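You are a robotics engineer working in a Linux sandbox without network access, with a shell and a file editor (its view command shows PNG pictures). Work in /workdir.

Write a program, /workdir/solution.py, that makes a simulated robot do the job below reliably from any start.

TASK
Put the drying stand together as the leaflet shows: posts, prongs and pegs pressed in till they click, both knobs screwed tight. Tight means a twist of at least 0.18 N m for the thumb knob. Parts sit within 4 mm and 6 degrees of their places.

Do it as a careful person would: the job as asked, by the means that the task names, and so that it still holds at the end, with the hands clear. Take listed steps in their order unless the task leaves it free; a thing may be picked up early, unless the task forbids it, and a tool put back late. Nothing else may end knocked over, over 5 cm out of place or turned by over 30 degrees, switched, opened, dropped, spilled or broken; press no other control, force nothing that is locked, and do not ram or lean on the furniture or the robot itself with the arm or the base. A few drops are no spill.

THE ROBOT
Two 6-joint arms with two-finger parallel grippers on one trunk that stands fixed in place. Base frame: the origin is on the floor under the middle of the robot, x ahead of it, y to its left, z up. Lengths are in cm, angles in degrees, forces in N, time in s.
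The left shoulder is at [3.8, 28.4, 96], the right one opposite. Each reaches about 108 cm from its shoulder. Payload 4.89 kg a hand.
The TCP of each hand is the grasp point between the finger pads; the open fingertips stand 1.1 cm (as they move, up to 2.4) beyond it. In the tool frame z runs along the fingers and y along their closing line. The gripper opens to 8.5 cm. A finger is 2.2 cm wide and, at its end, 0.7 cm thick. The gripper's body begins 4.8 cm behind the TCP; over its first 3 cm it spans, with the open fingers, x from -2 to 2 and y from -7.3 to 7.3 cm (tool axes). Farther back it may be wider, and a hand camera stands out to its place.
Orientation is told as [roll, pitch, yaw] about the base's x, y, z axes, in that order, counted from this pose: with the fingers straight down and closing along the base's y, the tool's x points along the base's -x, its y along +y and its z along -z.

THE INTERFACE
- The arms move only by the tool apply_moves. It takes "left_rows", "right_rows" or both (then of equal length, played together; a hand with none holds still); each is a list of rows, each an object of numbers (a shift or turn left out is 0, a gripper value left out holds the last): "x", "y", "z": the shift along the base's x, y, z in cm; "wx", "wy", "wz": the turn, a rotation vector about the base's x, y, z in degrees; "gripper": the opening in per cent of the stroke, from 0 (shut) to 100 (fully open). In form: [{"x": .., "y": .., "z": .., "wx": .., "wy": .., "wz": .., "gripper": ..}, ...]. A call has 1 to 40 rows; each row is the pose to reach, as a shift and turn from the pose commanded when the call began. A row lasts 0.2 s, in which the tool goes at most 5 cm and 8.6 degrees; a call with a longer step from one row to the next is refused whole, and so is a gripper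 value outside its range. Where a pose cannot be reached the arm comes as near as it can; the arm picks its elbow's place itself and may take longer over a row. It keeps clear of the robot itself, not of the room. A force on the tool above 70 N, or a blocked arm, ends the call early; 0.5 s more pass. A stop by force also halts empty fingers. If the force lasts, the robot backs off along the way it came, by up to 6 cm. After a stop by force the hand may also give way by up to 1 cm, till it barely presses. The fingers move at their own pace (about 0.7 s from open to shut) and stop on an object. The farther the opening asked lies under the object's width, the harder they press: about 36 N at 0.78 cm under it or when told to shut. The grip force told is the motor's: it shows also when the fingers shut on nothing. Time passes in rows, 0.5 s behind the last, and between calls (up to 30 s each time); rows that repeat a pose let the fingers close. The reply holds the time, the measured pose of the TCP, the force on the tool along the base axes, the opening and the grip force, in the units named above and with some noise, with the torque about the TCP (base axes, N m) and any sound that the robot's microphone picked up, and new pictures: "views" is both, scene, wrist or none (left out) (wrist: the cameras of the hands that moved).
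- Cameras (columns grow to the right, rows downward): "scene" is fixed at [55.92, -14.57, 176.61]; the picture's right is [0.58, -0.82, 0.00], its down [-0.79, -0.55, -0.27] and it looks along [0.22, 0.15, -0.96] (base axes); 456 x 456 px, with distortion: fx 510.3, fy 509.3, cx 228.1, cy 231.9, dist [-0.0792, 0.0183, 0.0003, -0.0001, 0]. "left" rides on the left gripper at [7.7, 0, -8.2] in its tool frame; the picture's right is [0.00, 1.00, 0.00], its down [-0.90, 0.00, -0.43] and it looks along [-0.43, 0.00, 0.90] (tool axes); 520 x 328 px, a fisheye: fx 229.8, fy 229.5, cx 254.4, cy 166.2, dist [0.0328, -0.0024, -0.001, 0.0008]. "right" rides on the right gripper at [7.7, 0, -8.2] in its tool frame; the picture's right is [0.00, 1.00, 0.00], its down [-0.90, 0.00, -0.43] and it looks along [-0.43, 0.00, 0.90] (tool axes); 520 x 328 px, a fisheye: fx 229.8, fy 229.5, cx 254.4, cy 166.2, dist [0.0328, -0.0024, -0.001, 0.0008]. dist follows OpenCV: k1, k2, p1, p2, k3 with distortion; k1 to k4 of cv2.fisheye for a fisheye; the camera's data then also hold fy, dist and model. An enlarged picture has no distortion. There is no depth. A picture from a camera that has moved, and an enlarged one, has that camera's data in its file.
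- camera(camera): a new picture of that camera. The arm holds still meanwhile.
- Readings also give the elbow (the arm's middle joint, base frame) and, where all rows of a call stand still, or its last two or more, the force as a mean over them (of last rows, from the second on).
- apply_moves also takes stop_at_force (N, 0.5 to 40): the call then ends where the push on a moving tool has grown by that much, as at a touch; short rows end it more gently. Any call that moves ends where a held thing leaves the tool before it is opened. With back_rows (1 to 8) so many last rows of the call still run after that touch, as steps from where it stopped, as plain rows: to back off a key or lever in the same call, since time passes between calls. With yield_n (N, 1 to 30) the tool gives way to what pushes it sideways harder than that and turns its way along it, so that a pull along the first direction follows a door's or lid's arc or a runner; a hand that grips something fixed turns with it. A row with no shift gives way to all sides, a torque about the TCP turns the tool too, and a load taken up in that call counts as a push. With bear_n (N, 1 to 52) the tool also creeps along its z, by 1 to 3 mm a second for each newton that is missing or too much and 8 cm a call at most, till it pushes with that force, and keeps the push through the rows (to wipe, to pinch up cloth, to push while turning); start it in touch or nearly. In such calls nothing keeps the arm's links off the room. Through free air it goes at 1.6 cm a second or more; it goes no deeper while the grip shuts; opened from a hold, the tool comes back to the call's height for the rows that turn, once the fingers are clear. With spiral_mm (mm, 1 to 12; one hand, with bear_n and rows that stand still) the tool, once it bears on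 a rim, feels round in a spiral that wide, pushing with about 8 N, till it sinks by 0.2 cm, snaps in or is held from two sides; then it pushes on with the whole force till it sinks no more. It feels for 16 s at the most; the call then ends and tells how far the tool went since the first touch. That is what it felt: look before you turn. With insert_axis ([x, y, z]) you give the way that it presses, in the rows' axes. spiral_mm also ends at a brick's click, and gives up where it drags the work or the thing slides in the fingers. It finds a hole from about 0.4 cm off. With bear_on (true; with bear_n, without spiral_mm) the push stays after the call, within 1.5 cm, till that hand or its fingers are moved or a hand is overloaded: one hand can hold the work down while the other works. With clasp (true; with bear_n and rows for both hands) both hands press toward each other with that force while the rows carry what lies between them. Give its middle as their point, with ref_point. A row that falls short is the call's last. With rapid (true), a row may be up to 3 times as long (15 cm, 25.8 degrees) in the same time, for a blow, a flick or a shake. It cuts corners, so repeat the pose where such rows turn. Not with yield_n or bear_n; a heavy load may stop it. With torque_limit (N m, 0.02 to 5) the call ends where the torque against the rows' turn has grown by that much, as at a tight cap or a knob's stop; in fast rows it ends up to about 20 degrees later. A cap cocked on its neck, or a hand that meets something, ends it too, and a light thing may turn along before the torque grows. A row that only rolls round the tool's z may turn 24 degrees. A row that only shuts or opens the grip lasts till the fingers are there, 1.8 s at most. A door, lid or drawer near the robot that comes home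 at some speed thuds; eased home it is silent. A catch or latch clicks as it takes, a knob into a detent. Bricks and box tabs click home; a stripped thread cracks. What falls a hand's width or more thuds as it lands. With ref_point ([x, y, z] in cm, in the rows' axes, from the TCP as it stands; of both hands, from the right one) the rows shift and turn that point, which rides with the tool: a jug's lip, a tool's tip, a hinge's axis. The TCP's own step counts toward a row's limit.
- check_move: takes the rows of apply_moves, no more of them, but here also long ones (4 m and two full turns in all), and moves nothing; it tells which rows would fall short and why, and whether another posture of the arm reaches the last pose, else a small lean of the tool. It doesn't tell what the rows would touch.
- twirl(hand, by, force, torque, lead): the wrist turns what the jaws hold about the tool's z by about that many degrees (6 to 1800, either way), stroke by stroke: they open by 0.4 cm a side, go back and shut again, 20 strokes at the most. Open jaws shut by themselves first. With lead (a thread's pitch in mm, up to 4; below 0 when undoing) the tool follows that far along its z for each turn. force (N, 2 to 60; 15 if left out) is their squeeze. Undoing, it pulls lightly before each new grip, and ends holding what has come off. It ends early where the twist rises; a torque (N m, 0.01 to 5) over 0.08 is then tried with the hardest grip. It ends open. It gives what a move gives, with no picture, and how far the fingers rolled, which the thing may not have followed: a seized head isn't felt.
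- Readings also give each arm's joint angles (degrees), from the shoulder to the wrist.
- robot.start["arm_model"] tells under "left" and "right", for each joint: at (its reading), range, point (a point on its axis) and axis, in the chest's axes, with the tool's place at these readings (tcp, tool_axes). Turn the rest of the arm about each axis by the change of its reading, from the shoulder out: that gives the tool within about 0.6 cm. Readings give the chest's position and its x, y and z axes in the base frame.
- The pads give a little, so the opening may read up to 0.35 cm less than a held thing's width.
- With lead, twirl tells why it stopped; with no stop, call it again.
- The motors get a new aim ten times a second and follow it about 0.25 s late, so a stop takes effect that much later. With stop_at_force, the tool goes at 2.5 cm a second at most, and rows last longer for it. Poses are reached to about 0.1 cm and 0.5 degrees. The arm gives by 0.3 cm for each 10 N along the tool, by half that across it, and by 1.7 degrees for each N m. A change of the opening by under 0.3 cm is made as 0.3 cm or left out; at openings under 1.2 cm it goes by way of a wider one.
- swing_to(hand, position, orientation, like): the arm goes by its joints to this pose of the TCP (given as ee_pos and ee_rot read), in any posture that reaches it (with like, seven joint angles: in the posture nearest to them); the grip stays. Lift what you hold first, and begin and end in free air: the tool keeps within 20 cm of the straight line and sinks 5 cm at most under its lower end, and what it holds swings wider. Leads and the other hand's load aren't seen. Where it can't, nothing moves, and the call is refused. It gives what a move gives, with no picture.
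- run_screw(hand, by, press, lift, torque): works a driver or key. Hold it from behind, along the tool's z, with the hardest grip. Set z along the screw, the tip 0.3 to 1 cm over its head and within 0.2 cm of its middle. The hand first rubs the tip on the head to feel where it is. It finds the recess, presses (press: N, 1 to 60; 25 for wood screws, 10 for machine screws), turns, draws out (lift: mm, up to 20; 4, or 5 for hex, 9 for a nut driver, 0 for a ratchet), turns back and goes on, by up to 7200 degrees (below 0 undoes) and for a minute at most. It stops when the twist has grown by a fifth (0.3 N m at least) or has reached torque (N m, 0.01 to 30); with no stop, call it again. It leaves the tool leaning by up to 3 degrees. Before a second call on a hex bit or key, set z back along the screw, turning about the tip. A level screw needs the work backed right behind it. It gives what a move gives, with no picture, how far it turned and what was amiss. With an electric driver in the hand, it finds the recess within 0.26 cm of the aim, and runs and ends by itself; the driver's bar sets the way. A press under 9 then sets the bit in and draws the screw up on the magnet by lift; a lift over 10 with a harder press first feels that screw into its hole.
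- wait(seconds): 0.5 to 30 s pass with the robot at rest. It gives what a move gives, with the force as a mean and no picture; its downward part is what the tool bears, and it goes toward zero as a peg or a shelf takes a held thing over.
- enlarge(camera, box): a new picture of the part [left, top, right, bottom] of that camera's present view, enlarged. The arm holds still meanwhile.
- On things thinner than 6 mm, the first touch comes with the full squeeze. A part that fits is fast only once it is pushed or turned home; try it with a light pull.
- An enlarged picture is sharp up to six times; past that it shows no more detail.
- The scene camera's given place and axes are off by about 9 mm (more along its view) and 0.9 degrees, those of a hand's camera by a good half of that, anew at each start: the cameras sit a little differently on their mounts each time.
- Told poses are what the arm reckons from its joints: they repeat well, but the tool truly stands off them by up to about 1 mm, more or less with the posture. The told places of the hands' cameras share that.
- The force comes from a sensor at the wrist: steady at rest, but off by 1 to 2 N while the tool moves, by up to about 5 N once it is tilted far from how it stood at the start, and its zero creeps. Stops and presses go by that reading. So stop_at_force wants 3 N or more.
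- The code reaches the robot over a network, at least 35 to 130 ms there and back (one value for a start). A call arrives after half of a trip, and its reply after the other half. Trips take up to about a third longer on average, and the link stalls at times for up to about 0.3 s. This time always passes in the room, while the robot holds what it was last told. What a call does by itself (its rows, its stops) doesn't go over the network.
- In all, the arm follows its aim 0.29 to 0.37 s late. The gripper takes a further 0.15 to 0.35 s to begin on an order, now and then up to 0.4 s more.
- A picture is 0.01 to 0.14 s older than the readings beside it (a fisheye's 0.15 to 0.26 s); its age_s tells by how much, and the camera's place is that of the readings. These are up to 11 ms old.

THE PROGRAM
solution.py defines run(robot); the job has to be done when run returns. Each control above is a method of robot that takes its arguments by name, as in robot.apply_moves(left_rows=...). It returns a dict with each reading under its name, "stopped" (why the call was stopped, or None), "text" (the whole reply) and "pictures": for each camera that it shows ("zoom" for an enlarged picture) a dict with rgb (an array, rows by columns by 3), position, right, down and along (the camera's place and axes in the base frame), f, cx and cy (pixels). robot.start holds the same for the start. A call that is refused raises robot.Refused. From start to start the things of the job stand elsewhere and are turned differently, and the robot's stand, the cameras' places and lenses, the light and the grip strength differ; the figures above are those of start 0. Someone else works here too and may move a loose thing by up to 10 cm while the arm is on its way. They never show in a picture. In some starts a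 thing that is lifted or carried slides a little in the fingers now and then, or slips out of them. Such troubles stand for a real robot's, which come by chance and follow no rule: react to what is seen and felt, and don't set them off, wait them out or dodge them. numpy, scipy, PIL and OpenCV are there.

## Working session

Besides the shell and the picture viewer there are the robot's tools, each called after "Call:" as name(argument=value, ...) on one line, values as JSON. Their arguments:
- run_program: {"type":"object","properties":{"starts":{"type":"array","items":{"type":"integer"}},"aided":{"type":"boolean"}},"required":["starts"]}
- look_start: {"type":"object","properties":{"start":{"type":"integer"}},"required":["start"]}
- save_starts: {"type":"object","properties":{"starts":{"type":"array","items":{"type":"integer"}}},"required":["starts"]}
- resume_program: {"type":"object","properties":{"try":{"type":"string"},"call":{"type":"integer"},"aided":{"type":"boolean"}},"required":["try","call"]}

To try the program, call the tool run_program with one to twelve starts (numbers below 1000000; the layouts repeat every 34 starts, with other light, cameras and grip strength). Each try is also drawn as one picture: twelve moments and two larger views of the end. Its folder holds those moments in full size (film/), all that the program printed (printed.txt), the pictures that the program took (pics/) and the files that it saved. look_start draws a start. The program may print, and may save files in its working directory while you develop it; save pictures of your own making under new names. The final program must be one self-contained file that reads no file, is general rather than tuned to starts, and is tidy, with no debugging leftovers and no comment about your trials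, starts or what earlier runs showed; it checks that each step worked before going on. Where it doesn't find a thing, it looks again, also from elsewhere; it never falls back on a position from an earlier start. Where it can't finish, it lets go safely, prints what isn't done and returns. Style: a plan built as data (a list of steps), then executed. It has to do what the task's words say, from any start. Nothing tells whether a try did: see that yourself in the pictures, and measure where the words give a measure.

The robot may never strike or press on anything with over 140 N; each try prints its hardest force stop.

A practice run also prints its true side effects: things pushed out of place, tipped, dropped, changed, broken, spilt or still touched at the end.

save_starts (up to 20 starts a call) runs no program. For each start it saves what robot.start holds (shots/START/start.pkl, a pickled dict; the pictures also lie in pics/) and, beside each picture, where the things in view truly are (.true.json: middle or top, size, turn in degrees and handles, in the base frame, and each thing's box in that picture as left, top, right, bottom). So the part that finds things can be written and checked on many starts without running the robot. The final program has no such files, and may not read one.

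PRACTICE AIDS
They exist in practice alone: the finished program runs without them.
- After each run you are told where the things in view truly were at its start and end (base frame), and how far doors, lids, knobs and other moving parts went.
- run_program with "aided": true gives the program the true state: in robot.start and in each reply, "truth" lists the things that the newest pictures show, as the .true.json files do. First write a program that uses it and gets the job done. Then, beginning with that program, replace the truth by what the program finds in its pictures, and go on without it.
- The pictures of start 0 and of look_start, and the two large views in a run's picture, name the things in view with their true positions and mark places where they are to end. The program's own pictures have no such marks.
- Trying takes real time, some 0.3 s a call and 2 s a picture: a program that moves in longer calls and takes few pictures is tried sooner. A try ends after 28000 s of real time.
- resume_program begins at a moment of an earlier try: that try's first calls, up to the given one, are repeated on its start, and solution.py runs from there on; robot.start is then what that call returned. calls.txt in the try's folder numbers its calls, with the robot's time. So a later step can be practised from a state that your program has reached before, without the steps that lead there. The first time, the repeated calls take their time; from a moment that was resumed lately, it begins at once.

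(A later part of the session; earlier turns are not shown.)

```bash
cd /workdir; cat src/70_cell.py src/75_finding.py
```

```text
# ---------------------------------------------------------------------------- getting about

PARKED = {"left": tool_pose((42, 47, 108), 0, 0), "right": tool_pose((42, -47, 108), 0, 0)}
TALLEST = TABLE + 21
UNSEEN = {BASE: box((61, 140), (-110, 110), (0, TALLEST)),
          BOARD: box((61, 140), (-110, 110), (0, TALLEST)),
          LEAFLET: box((100, 140), (-110, 110), (0, TABLE + 28))}


class Cell:
    """The robot among the things that it knows of."""

    def __init__(self, robot):
        self.body = Body(robot)
        self.things = []
        self.held = {}
        self.scene = None
        self.taken_from = None
        self.way_out = APPROACH * UP

    def all(self, shape):
        return [thing for thing in self.things if thing.shape.name == shape.name]

    @property
    def base(self):
        return self.all(BASE)[0]

    def in_seat(self, step):
        """The part that is known to be in a step's place, or None."""
        return next((part for part in self.all(step.shape)
                     if part.seat is not None and length(part.seat[:2, 3] - step.spot) < 1), None)

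    def follow_base(self):
        """Keep the fitted parts with the base after it has been measured anew."""
        for thing in self.things:
            if thing.seat is not None:
                thing.pose = self.base.pose @ thing.seat

    def forget(self, *things):
        """Give up the places of things; the board and its rods are only known together."""
        if any(thing.shape in (BOARD, *RODS) for thing in things):
            things += tuple(thing for thing in self.things
                            if thing.is_loose and thing.shape in (BOARD, *RODS))
        self.things = [thing for thing in self.things if thing not in things]
        self.scene = None

    def solids(self, *without):
        """The obstacles: the room, the known things, and the space where tall ones may yet be."""
        without = [*without, *self.held.values()]
        return (ROOM + [solid for shape, solid in UNSEEN.items() if not self.all(shape)]
                + [solid for thing in self.things if thing not in without for solid in thing.solids])

    def spheres(self, hand):
        """The spheres of a hand and of what it holds, in the tool frame."""
        load = [load_spheres(self.held[hand].shape, self.held[hand].grip)] if hand in self.held else []
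        return np.vstack([hand_spheres(self.body.gap(hand)), *load])

    def is_parked(self, hand):
        return length(self.body.tool(hand)[:3, 3] - PARKED[hand][:3, 3]) < 2

    def carried(self, hand):
        """The part in a hand, with its pose brought up to date."""
        part = self.held[hand]
        part.pose = self.body.tool(hand) @ inverse(part.grip)
        return part

    def travel(self, hand, goal):
        """Take a hand, with what it holds, to a pose by a free path, the other arm out of the way."""
        body, other = self.body, HANDS[hand == "left"]
        if goal is not PARKED[hand] and not self.is_parked(other):
            self.travel(other, PARKED[other])
        start, spheres = body.aim[hand], self.spheres(hand)
        solids = [solid for solid in self.solids() + arm_solids(other, body.tool(other))
                  if solid not in UNSEEN.values() or hand_clearance(start, spheres, [solid]) > 0]
        corners = Router(hand, spheres, solids, start, goal).path()
        if not corners:
            body.shift(hand, 2 * unit(UP - start[:3, 2]), step=0.4, stop_at_force=2 * TOUCH)
            raise Trouble("no free path")
        stopped = body.follow(hand, corners)
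        if hand in self.held:
            self.carried(hand)
        if stopped:
            self.scene = None
            raise Trouble(stopped)

    def free_near(self, hand, tool):
        """The nearest pose above or behind this one that the arm reaches with room to spare, or None."""
        home = -outward_to(hand, tool[:3, 3])
        shifts = sorted(itertools.product(range(0, 40, 2), range(0, 20, 2)), key=lambda s: np.hypot(*s))
        tools = np.array([shifted(tool, up * UP + back * home) for back, up in shifts])
        joints = solve(hand, tools)
        room = arm_clearance(hand, joints, self.spheres(hand), self.solids())
        free = np.flatnonzero((room > SAFE + 0.2) & (joints[:, 2] > 22))
        return tools[free[0]] if len(free) else None

    def park(self):
        """Lift each hand out from among the things, and take it beside the table."""
        for hand in HANDS:
            if self.is_parked(hand):
                continue
            tool, spheres = self.body.aim[hand], self.spheres(hand)
            rise = TALLEST + SAFE - (place(tool, spheres[:, :3])[:, 2] - spheres[:, 3]).min()
            above = self.free_near(hand, shifted(tool, rise * UP)) if rise > 0 else None
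            if above is not None:
                self.travel(hand, above)
            self.travel(hand, PARKED[hand])

    def viewpoint(self, hand, point, distance, aside, tilt):
        """A free pose from which the hand's camera sees a point, turned aside from the arm's line."""
        line = outward_to(hand, point)
        tool = tool_pose(point, np.degrees(np.arctan2(line[1], line[0])) + aside, tilt)
        return self.free_near(hand, tool @ pose(-CAMERA - distance * unit(np.array([-0.2, 0, 1]))))

    def views_of(self, point, distance, angles, hand=None):
        """Pictures of a point from an empty hand's camera, one for each (aside, tilt) in reach."""
        empty = [other for other in HANDS if other not in self.held]
        hand = hand or min(empty, key=lambda other: length(point - PARKED[other][:3, 3])
                           + 25 * self.is_parked(other))
        views = []
        for aside, tilt in angles:
            tool = self.viewpoint(hand, point, distance, aside, tilt)
            if tool is not None:
                self.travel(hand, tool)
                views.append(self.body.look(hand))
        return views


# ---------------------------------------------------------------------------- finding

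WORK_AREA = ((63, 104), (-48, 56))
LEAFLET_AREA = ((90, 116), (-30, 50))
SEARCH_STEPS = {"base": 0.8, "board": 0.8, "leaflet": 0.8, "rail": 0.6, "post": 0.6,
                "prong": 0.5, "peg": 0.5, "knob": 0.35, "holder": 0.3}
AROUND = [(50, 22), (0, -15), (-50, 22)]
FIXED = (0.005,) * 6
FINE = (0.6, 0.35, 0.2, 0.15)
INVENTORY = [(BASE, 1), (BOARD, 1), (RAIL, 1), (HOLDER, 1), (KNOB, 2), (POST, 2), (PRONG, 2), (PEG, 2)]


def sliding(thing, shift, turn):
    """How far a thing that rests on something may be off: along the level, and about the vertical."""
    axes = np.abs(thing.pose[:3, :3].T)
    return (*(axes @ (shift, shift, 0.002)), *(axes @ (0.005, 0.005, turn)))


def lies(shape):
    """The ways in which a thing may lie, as (shape, roll, level), the usual one first."""
    if not shape.width:
        return [(shape, 0, 0.0)]
    if shape.name == "rail":
        return [(RAIL, 0, 1.1), (RAIL_ON_EDGE, 0, 0.3), (RAIL, 0, BASE_TOP)]
    ways = [(shape, roll, level) for roll in (0, 90) for level in (BOARD_TOP, BASE_TOP)]
    return ways if shape in (KNOB, HOLDER) else ways[2:] + ways[:2]


def hunt(shape, roll, level, view, things):
    """Where in a view, among known things, a thing that lies this way may be; the likeliest first."""
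    step, solids = SEARCH_STEPS[shape.name], [solid for thing in things for solid in thing.solids]
    turn = 360 if roll else 360 / shape.symmetry if shape.symmetry else 1
    yaws = np.arange(0, turn, min(30, 500 * step / shape.girth))
    frames = np.array([resting(shape, TABLE + level, yaw, roll) for yaw in yaws])
    shifts = grid(*LEAFLET_AREA if shape is LEAFLET else WORK_AREA, step)
    top = max(solid.at(frames[0]).corners[:, 2].max() for solid in shape.solids)
    shifts = shifts[view.shows(shifts + top * UP, solids)]
    if not len(shifts):
        return []
    centre, spotted = shifts.mean(axis=0), []
    for _, frame in search(shape, shifted(frames, centre), shifts - centre, [view], step)[:600]:
        thing = Thing(shape, frame)
        if (all(length(thing.middle - other.middle) > 2.5 for other in spotted)
                and (not shape.width or could_lie(thing, things))):
            spotted.append(thing)
        if len(spotted) == 5:
            break
    reaches = np.array([2, 1, 0.5, 0.4]) * step
    shares = {thing: refine({thing: np.maximum(sliding(thing, 1, 3), 0.5)}, [view], things, reaches)[thing]
              for thing in spotted}
    return sorted((thing for thing in spotted if shares[thing] > 0.4), key=lambda thing: -shares[thing])


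def levels_under(part, things, margin):
    """The heights of the surfaces under a part, for each of its spheres."""
    points = place(part.pose, part.shape.spheres[:, :3])
    levels = np.full(len(points), TABLE)
    for solid in (solid for thing in things if thing.shape in (BOARD, BASE) for solid in thing.solids):
        points[:, 2] = solid.frame[2, 3]
        over = solid.distance(points) < margin
        if not solid.is_round:
            levels[over] = np.maximum(levels[over], solid.corners[:, 2].max())
    return levels


def could_lie(part, things):
    """Whether a part neither floats nor reaches into one of these things."""
    points = place(part.pose, part.shape.spheres[:, :3])
    lowest = (points[:, 2] - part.shape.spheres[:, 3]).min()
    return (lowest < levels_under(part, things, 1.0).max() + 1.2
            and clearance(points, 0, [solid for thing in things for solid in thing.solids]) > -0.5)


def measure(part, views, things):
    """The best fit of a loose part near where it was spotted, as (share of its edges that fit, part).

    It is tried lying flat on what is under it and, unless that is even ground, lying askew.
    """
    def fitted(shape, roll, yaw, loose):
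        level = levels_under(part, things, 0.1).max()
        way = Thing(shape, shifted(resting(shape, level, yaw, roll), part.middle * (1, 1, 0)))
        frames = [turned(way.pose, turn * UP, way.middle) for turn in (-2, 0, 2)]
        way.pose = search(shape, frames, grid((-2, 2), (-2, 2), 0.4), views, 0.4, things)[0][1]
        loose = loose or np.maximum(sliding(way, 1, 10), (0, 0, 0, 2 * bool(roll), 0, 0))
        return refine({way: loose}, views, things, (1.2, *FINE))[way], way

    yaw, roll = heading(part.pose), 90 * (lean(part.pose) > 45)
    ways = [(RAIL, 0, yaw), (RAIL_ON_EDGE, 0, yaw)] if part.shape.name == "rail" else [(part.shape, 0, yaw)]
    if roll:
        ways = [(part.shape, roll, yaw), (part.shape, roll, yaw + 180)]
    share, flat = max((fitted(*way, None) for way in ways), key=lambda fit: fit[0])
    near = [solid for thing in things if thing.shape.width for solid in thing.solids]
    if (np.ptp(np.r_[levels_under(flat, things, 1.0), levels_under(flat, things, -1.0)]) < 0.1
            and clearance(place(flat.pose, flat.shape.spheres[:, :3]), flat.shape.spheres[:, 3], near) > 0.3):
        return share, flat
    askew = [fitted(ways[0][0], roll + more, heading(flat.pose), (1, 1, 1, 15, 15, 10))
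             for more in (0, 25, -25)]
    better, tilted = max(askew, key=lambda fit: fit[0])
    return (better, tilted) if better > share + 0.07 else (share, flat)


def confirm_part(cell, part):
    """Look at a loose part from three sides; gives it as measured, or None if it is not there."""
    views = cell.views_of(part.middle, 20 + part.shape.girth / 12, AROUND)
    share, part = measure(part, views, cell.things) if len(views) > 1 else (0, None)
    return [part] if share > 0.4 and could_lie(part, cell.things) else None


def confirm_base(cell, base):
    """Measure the base with the hands' cameras, and with it how they sit on their mounts."""
    hands = [hand for hand in HANDS if hand not in cell.held]
    cameras = [cell.body.cameras[hand] for hand in hands]
    views = [view for hand in hands for view in
             cell.views_of(base.middle, 29, [(-65, 0), (0, 28), (0, -15), (65, 0)], hand)]
    frames = [base.pose @ yawed(turn + flip) for turn in (-2, 0, 2) for flip in (0, 180)]
    frames = [pose((*frame[:2, 3], TABLE), (0, 0, heading(frame))) for frame in frames]
    base.pose = search(BASE, frames, grid((-4, 4), (-4, 4), 0.6), views, 0.8)[0][1]
    mounts = [camera.mount for camera in cameras]
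    refine({base: sliding(base, 1, 2)}, views, cell.things, (1.5, 1.0, 0.6, 0.45, 0.45), cameras)
    if refine({base: sliding(base, 0.2, 1)}, views, cell.things, (0.3, 0.3, 0.2, 0.12), cameras)[base] > 0.55:
        return [base]
    for camera, mount in zip(cameras, mounts):
        camera.mount = mount
    return None


def confirm_board(cell, board):
    """Measure the board with the rods that stand in it, and how the scene camera sits."""
    views, fits = cell.views_of(board.middle, 32, [(40, 20), (-40, 20)]), []
    for flip in (0, 180):
        frames = [pose((*board.pose[:2, 3], TABLE), (0, 0, heading(board.pose) + flip + turn))
                  for turn in (-2, 0, 2)]
        stocked = Thing(STOCKED_BOARD,
                        search(STOCKED_BOARD, frames, grid((-4, 4), (-4, 4), 0.5), views, 0.5)[0][1])
        fits.append((refine({stocked: sliding(stocked, 1, 2)}, views, cell.things, FINE)[stocked], stocked))
    frame = max(fits, key=lambda fit: fit[0])[1].pose
    board, *rods = found = [Thing(shape, frame @ slot) for shape, slot in [(BOARD, pose()), *BOARD_SLOTS]]
    shares = refine(dict.fromkeys(found, FIXED), views, cell.things + found, (0.25,))
    if shares[board] < 0.45:
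        return None
    found = [board] + [rod for rod in rods if shares[rod] > 0.35]
    refine(dict.fromkeys([cell.base, *found], FIXED), [cell.scene], cell.things + found,
           (3.0, 2.0, 1.2, 0.7, 0.4, 0.2), [cell.body.cameras["scene"]])
    return found


def is_gone(thing, view, things):
    """Whether a view shows the place of a thing well, and the thing is not in it."""
    in_sight = len(visible_outline(thing, view, things, thing.shape.girth / 60))
    return in_sight > 30 and refine({thing: FIXED}, [view], things, (0.5,))[thing] < 0.2


def review(cell):
    """Look over the table with the hands away, and give up the places of things that have moved."""
    cell.park()
    scene = cell.body.look("scene")
    cell.forget(*(thing for thing in cell.things if thing.is_loose and is_gone(thing, scene, cell.things)))
    cell.scene = scene


def overviews(cell):
    """Pictures that show much of the table: the scene camera's, then a hand's from high up."""
    yield cell.scene
    cell.park()
    cell.scene = cell.body.look("scene")
    yield cell.scene
    for y, aside in ((-28, 0), (-12, 40), (4, -40), (20, 0), (38, 0)):
        yield from cell.views_of(np.array([84, y, TABLE]), 36, [(aside, 0)])


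def find(cell, shape):
    """Find one more thing of this shape, and add it to the known ones."""
    confirm, refuted = {BASE: confirm_base, BOARD: confirm_board}.get(shape, confirm_part), []
    for view in overviews(cell):
        for kind, roll, level in lies(shape):
            for thing in hunt(kind, roll, level, view, cell.things)[:2]:
                way = np.r_[thing.middle, roll]
                if sum(length(way - other) < 2 for other in refuted) > 1:
                    continue
                found = confirm(cell, thing)
                if found:
                    cell.things += found
                    return found[0]
                refuted.append(way)
    cell.forget(*(thing for thing in cell.things if thing.is_loose))
    raise Trouble(f"the {shape.name} is nowhere to be seen")


def seen_in_seat(cell, step, views, give):
    """The part that these views show in a step's place, within give of its height; or None."""
    frame = cell.base.pose @ step.seat
    seen = Thing(step.shape, shifted(frame, give / 3 * UP))
    others = [thing for thing in cell.things if thing is not cell.in_seat(step)]
    share = refine({seen: (0.2, 0.2, give / 2, 2, 2, 2)}, views, others, (max(give, 0.6), *FINE))[seen]
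    off = place(inverse(frame), seen.middle) - seen.hinge
    if share > 0.35 and length(off[:2]) < 0.4 and abs(off[2]) < give and lean(seen.pose) < 6:
        seen.seat = shifted(step.seat, off[2] * UP)
        return seen
    return None


def take_stock(cell, step):
    """Find every thing whose place is not known; the step's own part may be in its seat."""
    while True:
        if not cell.scene:
            review(cell)
        if cell.all(BOARD) and not cell.all(LEAFLET):
            cell.things += hunt(LEAFLET, 0, 0.0, cell.scene, cell.things)[:1]
        shape = next((shape for shape, count in INVENTORY if len(cell.all(shape)) < count), None)
        if not shape:
            return
        part = None
        if shape is step.shape and not cell.in_seat(step):
            middle = place(cell.base.pose @ step.seat, shape.height / 2 * UP)
            part = seen_in_seat(cell, step, cell.views_of(middle, 22, AROUND), 1.1)
        if part:
            cell.things.append(part)
        else:
            find(cell, shape)
        cell.follow_base()
```

```bash
cd /workdir; cat src/80_handling.py src/85_fitting.py src/90_plan.py
```

```text
# ---------------------------------------------------------------------------- taking and leaving

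def holds(cell, hand):
    """Whether the fingers are still shut on their part."""
    return abs(cell.body.gap(hand) - cell.held[hand].shape.width) < 0.45


def let_go(cell, hand):
    """Open the fingers and draw them off the part."""
    part = cell.carried(hand)
    cell.body.relax(hand)
    cell.body.grip(hand, opening(part.shape))
    cell.held.pop(hand).grip = None
    cell.body.shift(hand, cell.way_out, step=0.5, stop_at_force=15)
    return part


def reach_for(cell, transfer, visit):
    """Bring the open fingers round a part, after a last look at it and its neighbours."""
    body, hand, part = cell.body, transfer.hand, transfer.part
    part.pose[:3, :3] = (visit.tool @ inverse(transfer.grip))[:3, :3]
    if body.gap(hand) > opening(part.shape) + 0.2:
        body.grip(hand, opening(part.shape))
    cell.travel(hand, shifted(part.pose @ transfer.grip, visit.away))
    cell.way_out = visit.away
    body.grip(hand, opening(part.shape))
    view = body.look(hand)
    gone = [thing for thing in cell.things
            if thing.is_loose and length(thing.middle - part.middle) < 18
            and thing is not part and is_gone(thing, view, cell.things)]
    turn = 1.5 if part.shape.name == "rail" else 0.1
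    if refine({part: sliding(part, 0.3, turn)}, [view], cell.things, FINE)[part] < 0.4:
        gone.append(part)
    if gone:
        cell.forget(*gone)
        raise Trouble(f"the {gone[0].shape.name} is not where it was")
    tool = part.pose @ transfer.grip
    if (body.line(hand, shifted(tool, 0.7 * visit.away), stop_at_force=7)
            or body.line(hand, tool, step=0.45, stop_at_force=7)
            or is_gone(part, body.look(hand), cell.things)):
        body.line(hand, shifted(tool, visit.away))
        cell.forget(part)
        raise Trouble(f"the hand has not got round the {part.shape.name}")


def close_on(cell, transfer):
    """Shut the fingers on the part that they stand round."""
    hand, part = transfer.hand, transfer.part
    cell.body.grip(hand, part.shape.width - 0.6 if part.shape is HOLDER else 0)
    part.grip, cell.held[hand] = transfer.grip, part
    if not holds(cell, hand):
        cell.forget(let_go(cell, hand))
        raise Trouble(f"the fingers have missed the {part.shape.name}")


def take(cell, transfer):
    """Pick a part up."""
    reach_for(cell, transfer, transfer.pick)
    close_on(cell, transfer)
    cell.taken_from = Goal(transfer.part.pose, LIFT)
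    stopped = cell.body.shift(transfer.hand, LIFT * UP, step=0.4, stop_at_force=15)
    if stopped:
        raise Trouble(stopped)
    refit_load(cell, transfer.hand, [cell.body.look(transfer.hand)])


def refit_load(cell, hand, views):
    """Measure how a part lies in the fingers, where it may have slid down or swung."""
    if not holds(cell, hand):
        raise Trouble("the part has slipped out of the fingers")
    part, tool = cell.carried(hand), cell.body.tool(hand)
    others = [thing for thing in cell.things if thing is not part]
    reaches = (0.3, 0.15, 0.1) if len(views) == 1 else (0.3, 0.15, 0.08, 0.05)

    def fitted(frames, shifts, loose, doubt):
        way = Thing(part.shape, search(part.shape, frames, shifts, views, 0.15, [])[0][1], part.grip)
        refine({way: loose}, views, others, reaches)
        return agreement(way, views, others) - doubt, way.pose

    drops = grid((0, 0), (-0.3, 0.8 if part.shape is KNOB else 2.0), 0.1)[:, 1:2] * -UP
    ways = [fitted([part.pose], np.zeros((1, 3)), (0.1, 0.08, 0.04, 0.2, 0.6, 0.3), 0),
            fitted([part.pose], drops, (0.1, 0.08, 0.3, 0.2, 0.6, 0.3), 0.06)]
    if part.shape is not KNOB:
        hinge = place(part.pose, part.hinge)
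        frames = [turned(part.pose, turn * tool[:3, 1], hinge) for turn in np.arange(-30, 31, 2)]
        ways.append(fitted(frames, drops[::2], (0.15, 0.08, 0.3, 0.2, 4, 0.3), 0.1))
    part.pose = max(ways, key=lambda way: way[0])[1]
    part.grip = inverse(part.pose) @ tool


def hover(cell, hand, goal):
    """Bring the held part over its goal and measure it there.

    Gives the visit, the pose that the part is to have at the goal, and a wide and a close view.
    """
    body, part = cell.body, cell.held[hand]
    for _ in range(3):
        planned = part.grip
        visit = goal.visit(hand, part.shape, planned, cell.solids())
        if not visit:
            raise Trouble(f"the {part.shape.name} cannot be brought to its place with this grip")
        cell.travel(hand, shifted(visit.tool, goal.rise * UP))
        cell.way_out = visit.away
        wide = body.look(hand)
        focus = place(cell.carried(hand).pose, (-12 * (part.shape.name == "rail"), 0, 0))
        corners = np.array(list(itertools.product((-1, 1), (-1, 1), (-1.4, 0.8))))
        views = [wide, body.zoom(hand, wide, focus + corners * (*[0.7 + part.shape.width / 2] * 2, 2))]
        refit_load(cell, hand, views)
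        if length(turn_between(planned, part.grip)) < 3 and length((planned - part.grip)[:3, 3]) < 0.6:
            return visit, visit.tool @ inverse(planned), views
    raise Trouble(f"the {part.shape.name} keeps sliding in the fingers")


def square_up(cell, hand, frame):
    """Turn the held part about its foot till it stands as the frame does."""
    for _ in range(3):
        part = cell.carried(hand)
        turn = turn_between(part.pose, frame)
        if not part.shape.symmetry:
            turn -= (turn @ frame[:3, 2]) * frame[:3, 2]
        if length(turn) < (0.15 if part.shape is RAIL else 0.5):
            return
        cell.body.nudge(hand, turn, part.pose[:3, 3])


def lower(cell, hand, point, lowest, force):
    """Lower the held part till it meets this force; gives how high over a point its foot has ended."""
    above = cell.carried(hand).pose[2, 3] - point[2]
    cell.body.shift(hand, (lowest - above) * UP, step=0.13, stop_at_force=force)
    if not holds(cell, hand):
        raise Trouble("the part has slipped out of the fingers")
    return cell.carried(hand).pose[2, 3] - point[2]


def come_down(cell, hand, point, height, lowest):
    """Bring the held part's foot to a height over a point, then lower it till it touches."""
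    for more in (0.9, 0.4):
        cell.body.shift(hand, point + (height + more) * UP - cell.carried(hand).pose[:3, 3],
                        step=0.5, stop_at_force=2 * TOUCH)
    return lower(cell, hand, point, lowest, TOUCH)


def set_down(cell, hand, goal):
    """Put the held part down at a goal and leave it there."""
    _, frame, _ = hover(cell, hand, goal)
    square_up(cell, hand, frame)
    come_down(cell, hand, frame[:3, 3], 1.8, -0.8)
    return let_go(cell, hand)


def lay_out(cell, relay):
    """Move a part to a free spot of the table, and measure it as it lies there."""
    take(cell, relay)
    part = set_down(cell, relay.hand, relay.goal)
    cell.things.remove(part)
    shape = RAIL if part.shape is RAIL_ON_EDGE else part.shape
    flat = shifted(resting(shape, TABLE, heading(part.pose)), part.middle * (1, 1, 0))
    cell.things += confirm_part(cell, Thing(shape, flat)) or []


def fetch(cell, step):
    """Get a step's part into a hand that can take it to its place, if need be by way of the table."""
    for hand, part in list(cell.held.items()):
        if part.shape is step.shape and step.goal(cell.base).visit(hand, part.shape, part.grip, cell.solids()):
            return hand
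        cell.forget(set_down(cell, hand, cell.taken_from))
    for _ in range(4):
        take_stock(cell, step)
        goal, parts = step.goal(cell.base), [part for part in cell.all(step.shape) if part.is_loose]
        direct = [plan_transfer(part, goal, cell.solids(part)) for part in parts
                  if part.shape is step.shape and not (part.shape is KNOB and lean(part.pose) > 6)]
        if any(direct):
            transfer = min(filter(None, direct), key=lambda way: way.cost)
            take(cell, transfer)
            return transfer.hand
        relay = next(filter(None, (plan_relay(part, goal, cell.solids(part)) for part in parts)), None)
        if not relay:
            cell.forget(*parts)
            break
        lay_out(cell, relay)
    raise Trouble(f"no way to take the {step.shape.name} to its place")


# ---------------------------------------------------------------------------- fitting the parts

TRIAL_OFFSETS = np.array([(0, 0, 0), (1, 0, 0), (-1, 0, 0), (0, 1, 0), (0, -1, 0), (2, 0, 0), (-2, 0, 0)])
HARDEST_PRESS = 32
LANDING = 0.785
ADVANCE = 0.125 / 360
LAST_STRETCH = 170
TIGHT, HOLD_DOWN = 0.25, 14


def line_up(cell, hand, step):
    """Hover over a step's seat and measure the base from there; gives the visit and the part's goal."""
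    base = cell.base
    visit, frame, (wide, close) = hover(cell, hand, step.goal(base))
    seat = inverse(base.pose) @ frame
    if refine({base: sliding(base, 0.2, 0.3)}, [wide], cell.things, FINE)[base] < 0.3:
        cell.forget(base)
        raise Trouble("the base is not where it was")
    if step.shape in RODS:
        refine({base: sliding(base, 0.1, 0.005)}, [close], cell.things, (0.15, 0.08, 0.05))
    cell.follow_base()
    square_up(cell, hand, base.pose @ seat)
    cell.body.tare(hand)
    return visit, base.pose @ seat


def correct_by_touch(cell, hand, excess):
    """Move the held part's model along the camera's line of sight, down by what a touch has shown."""
    part, tool = cell.carried(hand), cell.body.tool(hand)
    sight = part.pose[:3, 3] - place(tool, CAMERA)
    part.grip = inverse(shifted(part.pose, -excess * sight / sight[2])) @ tool


def lift_out(cell, hand, step, why):
    """Take the held part out of its seat again, and give up this attempt."""
    cell.held[hand].seat = None
    cell.body.shift(hand, (step.rim + 1.5) * UP, step=0.3, stop_at_force=2 * TOUCH)
    raise Trouble(f"the {step.shape.name} {why}")


def insert(cell, hand, step):
    """Lower the held part past the rim of its seat, trying round about in small steps."""
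    _, frame = line_up(cell, hand, step)
    part, play = cell.held[hand], 0.045 if step.shape is POST else 0.12
    seen_grip = part.grip
    for trial, offset in enumerate([TRIAL_OFFSETS[0], *TRIAL_OFFSETS]):
        point = place(frame, play * offset)
        height = come_down(cell, hand, point, step.rim, -0.3)
        if step.shape in RODS and step.rim / 2 < height < step.rim - 0.15:
            height = lower(cell, hand, point, 0.4, 2 * TOUCH)
        if height < step.rim / 2:
            part.seat = step.seat
            return
        if trial == 0 and step.shape in RODS:
            correct_by_touch(cell, hand, height - step.rim)
    part.grip = seen_grip
    lift_out(cell, hand, step, "does not go in")


def leave(cell, part, step):
    """Let go of the rail or the holder, once it is seen to be down all round."""
    for hand in list(cell.held):
        refit_load(cell, hand, [cell.body.look(hand)])
        if lean(part.pose) > 2.5 or abs(part.pose[2, 3] - TABLE - step.height) > 0.45:
            lift_out(cell, hand, step, "has caught on one side")
        let_go(cell, hand)


def reach_seated(cell, part, step):
    """Bring the open fingers of either hand round a part that is in its seat."""
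    transfer = plan_transfer(part, step.goal(cell.base), cell.solids(part))
    if not transfer:
        raise Trouble(f"no way to get hold of the {part.shape.name}")
    reach_for(cell, transfer, transfer.leave)
    cell.body.tare(transfer.hand)
    return transfer


def is_fast(body, hand):
    """Whether the held part resists a light pull."""
    body.relax(hand)
    body.bear_more(hand, -6)
    pull = -body.bearing(hand)
    body.bear_more(hand, 6)
    return pull > 2.5


def press(body, hand):
    """Press ever harder on the held part, till it clicks or slides in the fingers; tells if it has clicked."""
    start = body.tool(hand)[2, 3]
    for _ in range(14):
        if body.sound == "snap" or body.bearing(hand) > HARDEST_PRESS or body.tool(hand)[2, 3] < start - 1.4:
            break
        body.bear_more(hand, 7 if body.bearing(hand) < 6 else 3.5)
    return body.sound == "snap"


def press_home(cell, part, step):
    """Press a post, prong or peg into its hole till it clicks."""
    if not cell.held:
        close_on(cell, reach_seated(cell, part, step))
    hand, = cell.held
    before = cell.carried(hand).pose
    if not (press(cell.body, hand) or is_fast(cell.body, hand)):
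        part.grip = inverse(before) @ cell.body.tool(hand)
        lift_out(cell, hand, step, "does not click")
    let_go(cell, hand)


def stroke(body, hand, axis, angle, rate, **options):
    """Turn a hand about a knob's axis: clockwise down the thread, or back; gives how far it got."""
    start = body.aim[hand]
    tools = [shifted(turned(start, -turn * UP, axis), -max(turn, 0) * ADVANCE * UP)
             for turn in angle * eased([0, abs(angle) / rate])]
    if body.play(hand, tools + tools[-1:], pressing=True, **options):
        return (180 - turn_between(start, body.aim[hand])[2] - angle / 2) % 360 - 180 + angle / 2
    return angle


def start_thread(cell, hand, step):
    """Set the held knob on its stud and turn it till the thread has caught, trying round about."""
    body, knob = cell.body, cell.held[hand]
    visit, frame = line_up(cell, hand, step)
    correct_by_touch(cell, hand, come_down(cell, hand, frame[:3, 3], LANDING, 0.1) - LANDING)
    for offset in TRIAL_OFFSETS:
        axis = place(frame, 0.3 * offset)
        come_down(cell, hand, axis, LANDING, 0.3)
        body.bear(hand, TOUCH)
        gone = stroke(body, hand, axis, 40, 6)
        if is_fast(body, hand):
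            gone += stroke(body, hand, axis, min(visit.sweep, 90) - gone, 8)
            knob.seat = shifted(step.seat, (LANDING - gone * ADVANCE) * UP)
            body.grip(hand, opening(KNOB))
            stroke(body, hand, axis, -gone, 8)
            let_go(cell, hand)
            return
        body.shift(hand, 0.7 * UP, step=0.2, stop_at_force=TOUCH)
        stroke(body, hand, axis, -gone, 8)
    lift_out(cell, hand, step, "does not catch its thread")


def twist(body, hand, axis):
    """The torque on a hand about an upright axis."""
    return (body.torque(hand) + np.cross(body.tool(hand)[:3, 3] - axis, body.force(hand)) / 100)[2]


def tighten(body, hand, axis, sweep, idle):
    """Turn a knob in small steps, holding its post down.

    Gives how far it went, and whether two steps in a row have shown it to be tight.
    """
    body.bear(hand, HOLD_DOWN)
    gone, twists = 0.0, [0.0, 0.0]
    while sweep - gone > 1:
        gone += stroke(body, hand, axis, min(sweep - gone, 8 if twists[-1] < TIGHT / 2 else 3), 4)
        twists.append(twist(body, hand, axis) - idle)
        if min(twists[-2:]) > TIGHT:
            return gone + stroke(body, hand, axis, -0.6, 1), True
    return gone, False


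def screw_down(cell, knob, step):
    """Turn a knob on its stud, stroke by stroke, till it is tight."""
    body, transfer = cell.body, reach_seated(cell, knob, step)
    hand, sweep, axis = transfer.hand, transfer.leave.sweep, knob.pose[:3, 3]
    left, is_tight, idle = (knob.seat[2, 3] - step.height) / ADVANCE, False, []
    while not is_tight and left > -720:
        idle.append(twist(body, hand, axis))
        close_on(cell, transfer)
        gone = 0.0
        if left > LAST_STRETCH + 20:
            if len(idle) == 1:
                body.bear(hand, TOUCH)
            gone = stroke(body, hand, axis, min(sweep, left - LAST_STRETCH), 8, torque_limit=TIGHT)
        if gone < sweep - 20:
            more, is_tight = tighten(body, hand, axis, sweep - gone, np.median(idle))
            gone += more
        if body.sound == "pop":
            press(body, hand)
        left -= gone
        knob.seat = shifted(step.seat, max(left, 0) * ADVANCE * UP)
        body.relax(hand)
        body.grip(hand, opening(KNOB))
        stroke(body, hand, axis, -gone, 8)
    let_go(cell, hand)
    if not is_tight:
        cell.forget(knob)
        raise Trouble("the knob does not get tight")


# ---------------------------------------------------------------------------- the job

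TRIES = 6


@dataclass
class Step:
    """One part to fit: its place and its foot's height on the base, and how high it meets a rim.

    bring gets the held part into that place; fasten finishes the work on it and lets go.
    """
    name: str
    shape: Shape
    spot: tuple
    height: float
    rim: float
    bring: Callable
    fasten: Callable

    @property
    def seat(self):
        return pose((*self.spot, self.height))

    def goal(self, base):
        above = 1.6 if self.shape in (RAIL, HOLDER) else 2.3
        return Goal(base.pose @ self.seat, self.rim + above, is_screwed=self.shape is KNOB)


def make_plan():
    """The leaflet's steps, in its order."""
    post_foot, pin_foot = BASE_TOP - SOCKET_DEPTH, BASE_TOP - PIN_LENGTH
    rail_foot = post_foot + POST_HEIGHT
    stages = [(POST, SOCKETS, post_foot, SOCKET_DEPTH, insert, press_home),
              (RAIL, [np.mean(SOCKETS, axis=0)], rail_foot, RAIL_HEIGHT + LANDING, insert, leave),
              (KNOB, SOCKETS, rail_foot + RAIL_HEIGHT, LANDING, start_thread, screw_down),
              (PRONG, PRONG_HOLES, pin_foot, PIN_LENGTH, insert, press_home),
              (PEG, PEG_HOLES, pin_foot, PIN_LENGTH, insert, press_home),
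              (HOLDER, [RING], BASE_TOP, RING_HEIGHT, insert, leave)]
    return [Step(f"{shape.name} {number}" if len(spots) > 1 else shape.name, shape, spot, *rest)
            for shape, spots, *rest in stages for number, spot in enumerate(spots, 1)]


def recover(cell):
    """Write off a part that has left the fingers, and let go of one that is in its seat."""
    for hand, part in list(cell.held.items()):
        cell.body.relax(hand)
        if not holds(cell, hand):
            cell.forget(cell.held.pop(hand))
        elif part.seat is not None:
            let_go(cell, hand)


def attempt(cell, step):
    """Fit one part, and see that it sits."""
    recover(cell)
    take_stock(cell, step)
    cell.body.sound = None
    if not cell.in_seat(step):
        step.bring(cell, fetch(cell, step), step)
    part = cell.in_seat(step)
    cell.follow_base()
    step.fasten(cell, part, step)
    part.seat = step.seat
    cell.follow_base()
    nearest = min(HANDS, key=cell.is_parked)
    if not (seen_in_seat(cell, step, [cell.body.look(nearest)], 0.4)
            or seen_in_seat(cell, step, cell.views_of(part.middle, 22, AROUND), 0.4)):
        cell.forget(part)
        raise Trouble(f"the {part.shape.name} does not sit in its place")


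def clear_away(cell):
    """Put back what a hand still holds, and take both hands out of the way."""
    recover(cell)
    for hand in list(cell.held):
        set_down(cell, hand, cell.taken_from)
    cell.park()


def persist(action, *arguments):
    """Try an action till it works; gives the last trouble if it never does."""
    for _ in range(TRIES):
        try:
            return action(*arguments)
        except Trouble as trouble:
            last = trouble
    return last


def run(robot):
    cell, plan = Cell(robot), make_plan()
    for hand in HANDS:
        cell.body.grip(hand, opening(POST))
    for index, step in enumerate(plan):
        trouble = persist(attempt, cell, step)
        if trouble:
            print(f"Not done: {', '.join(left.name for left in plan[index:])} ({trouble}).")
            break
    else:
        print("The drying stand is put together.")
    trouble = persist(clear_away, cell)
    if trouble:
        print(f"The hands could not be cleared away: {trouble}.")
```

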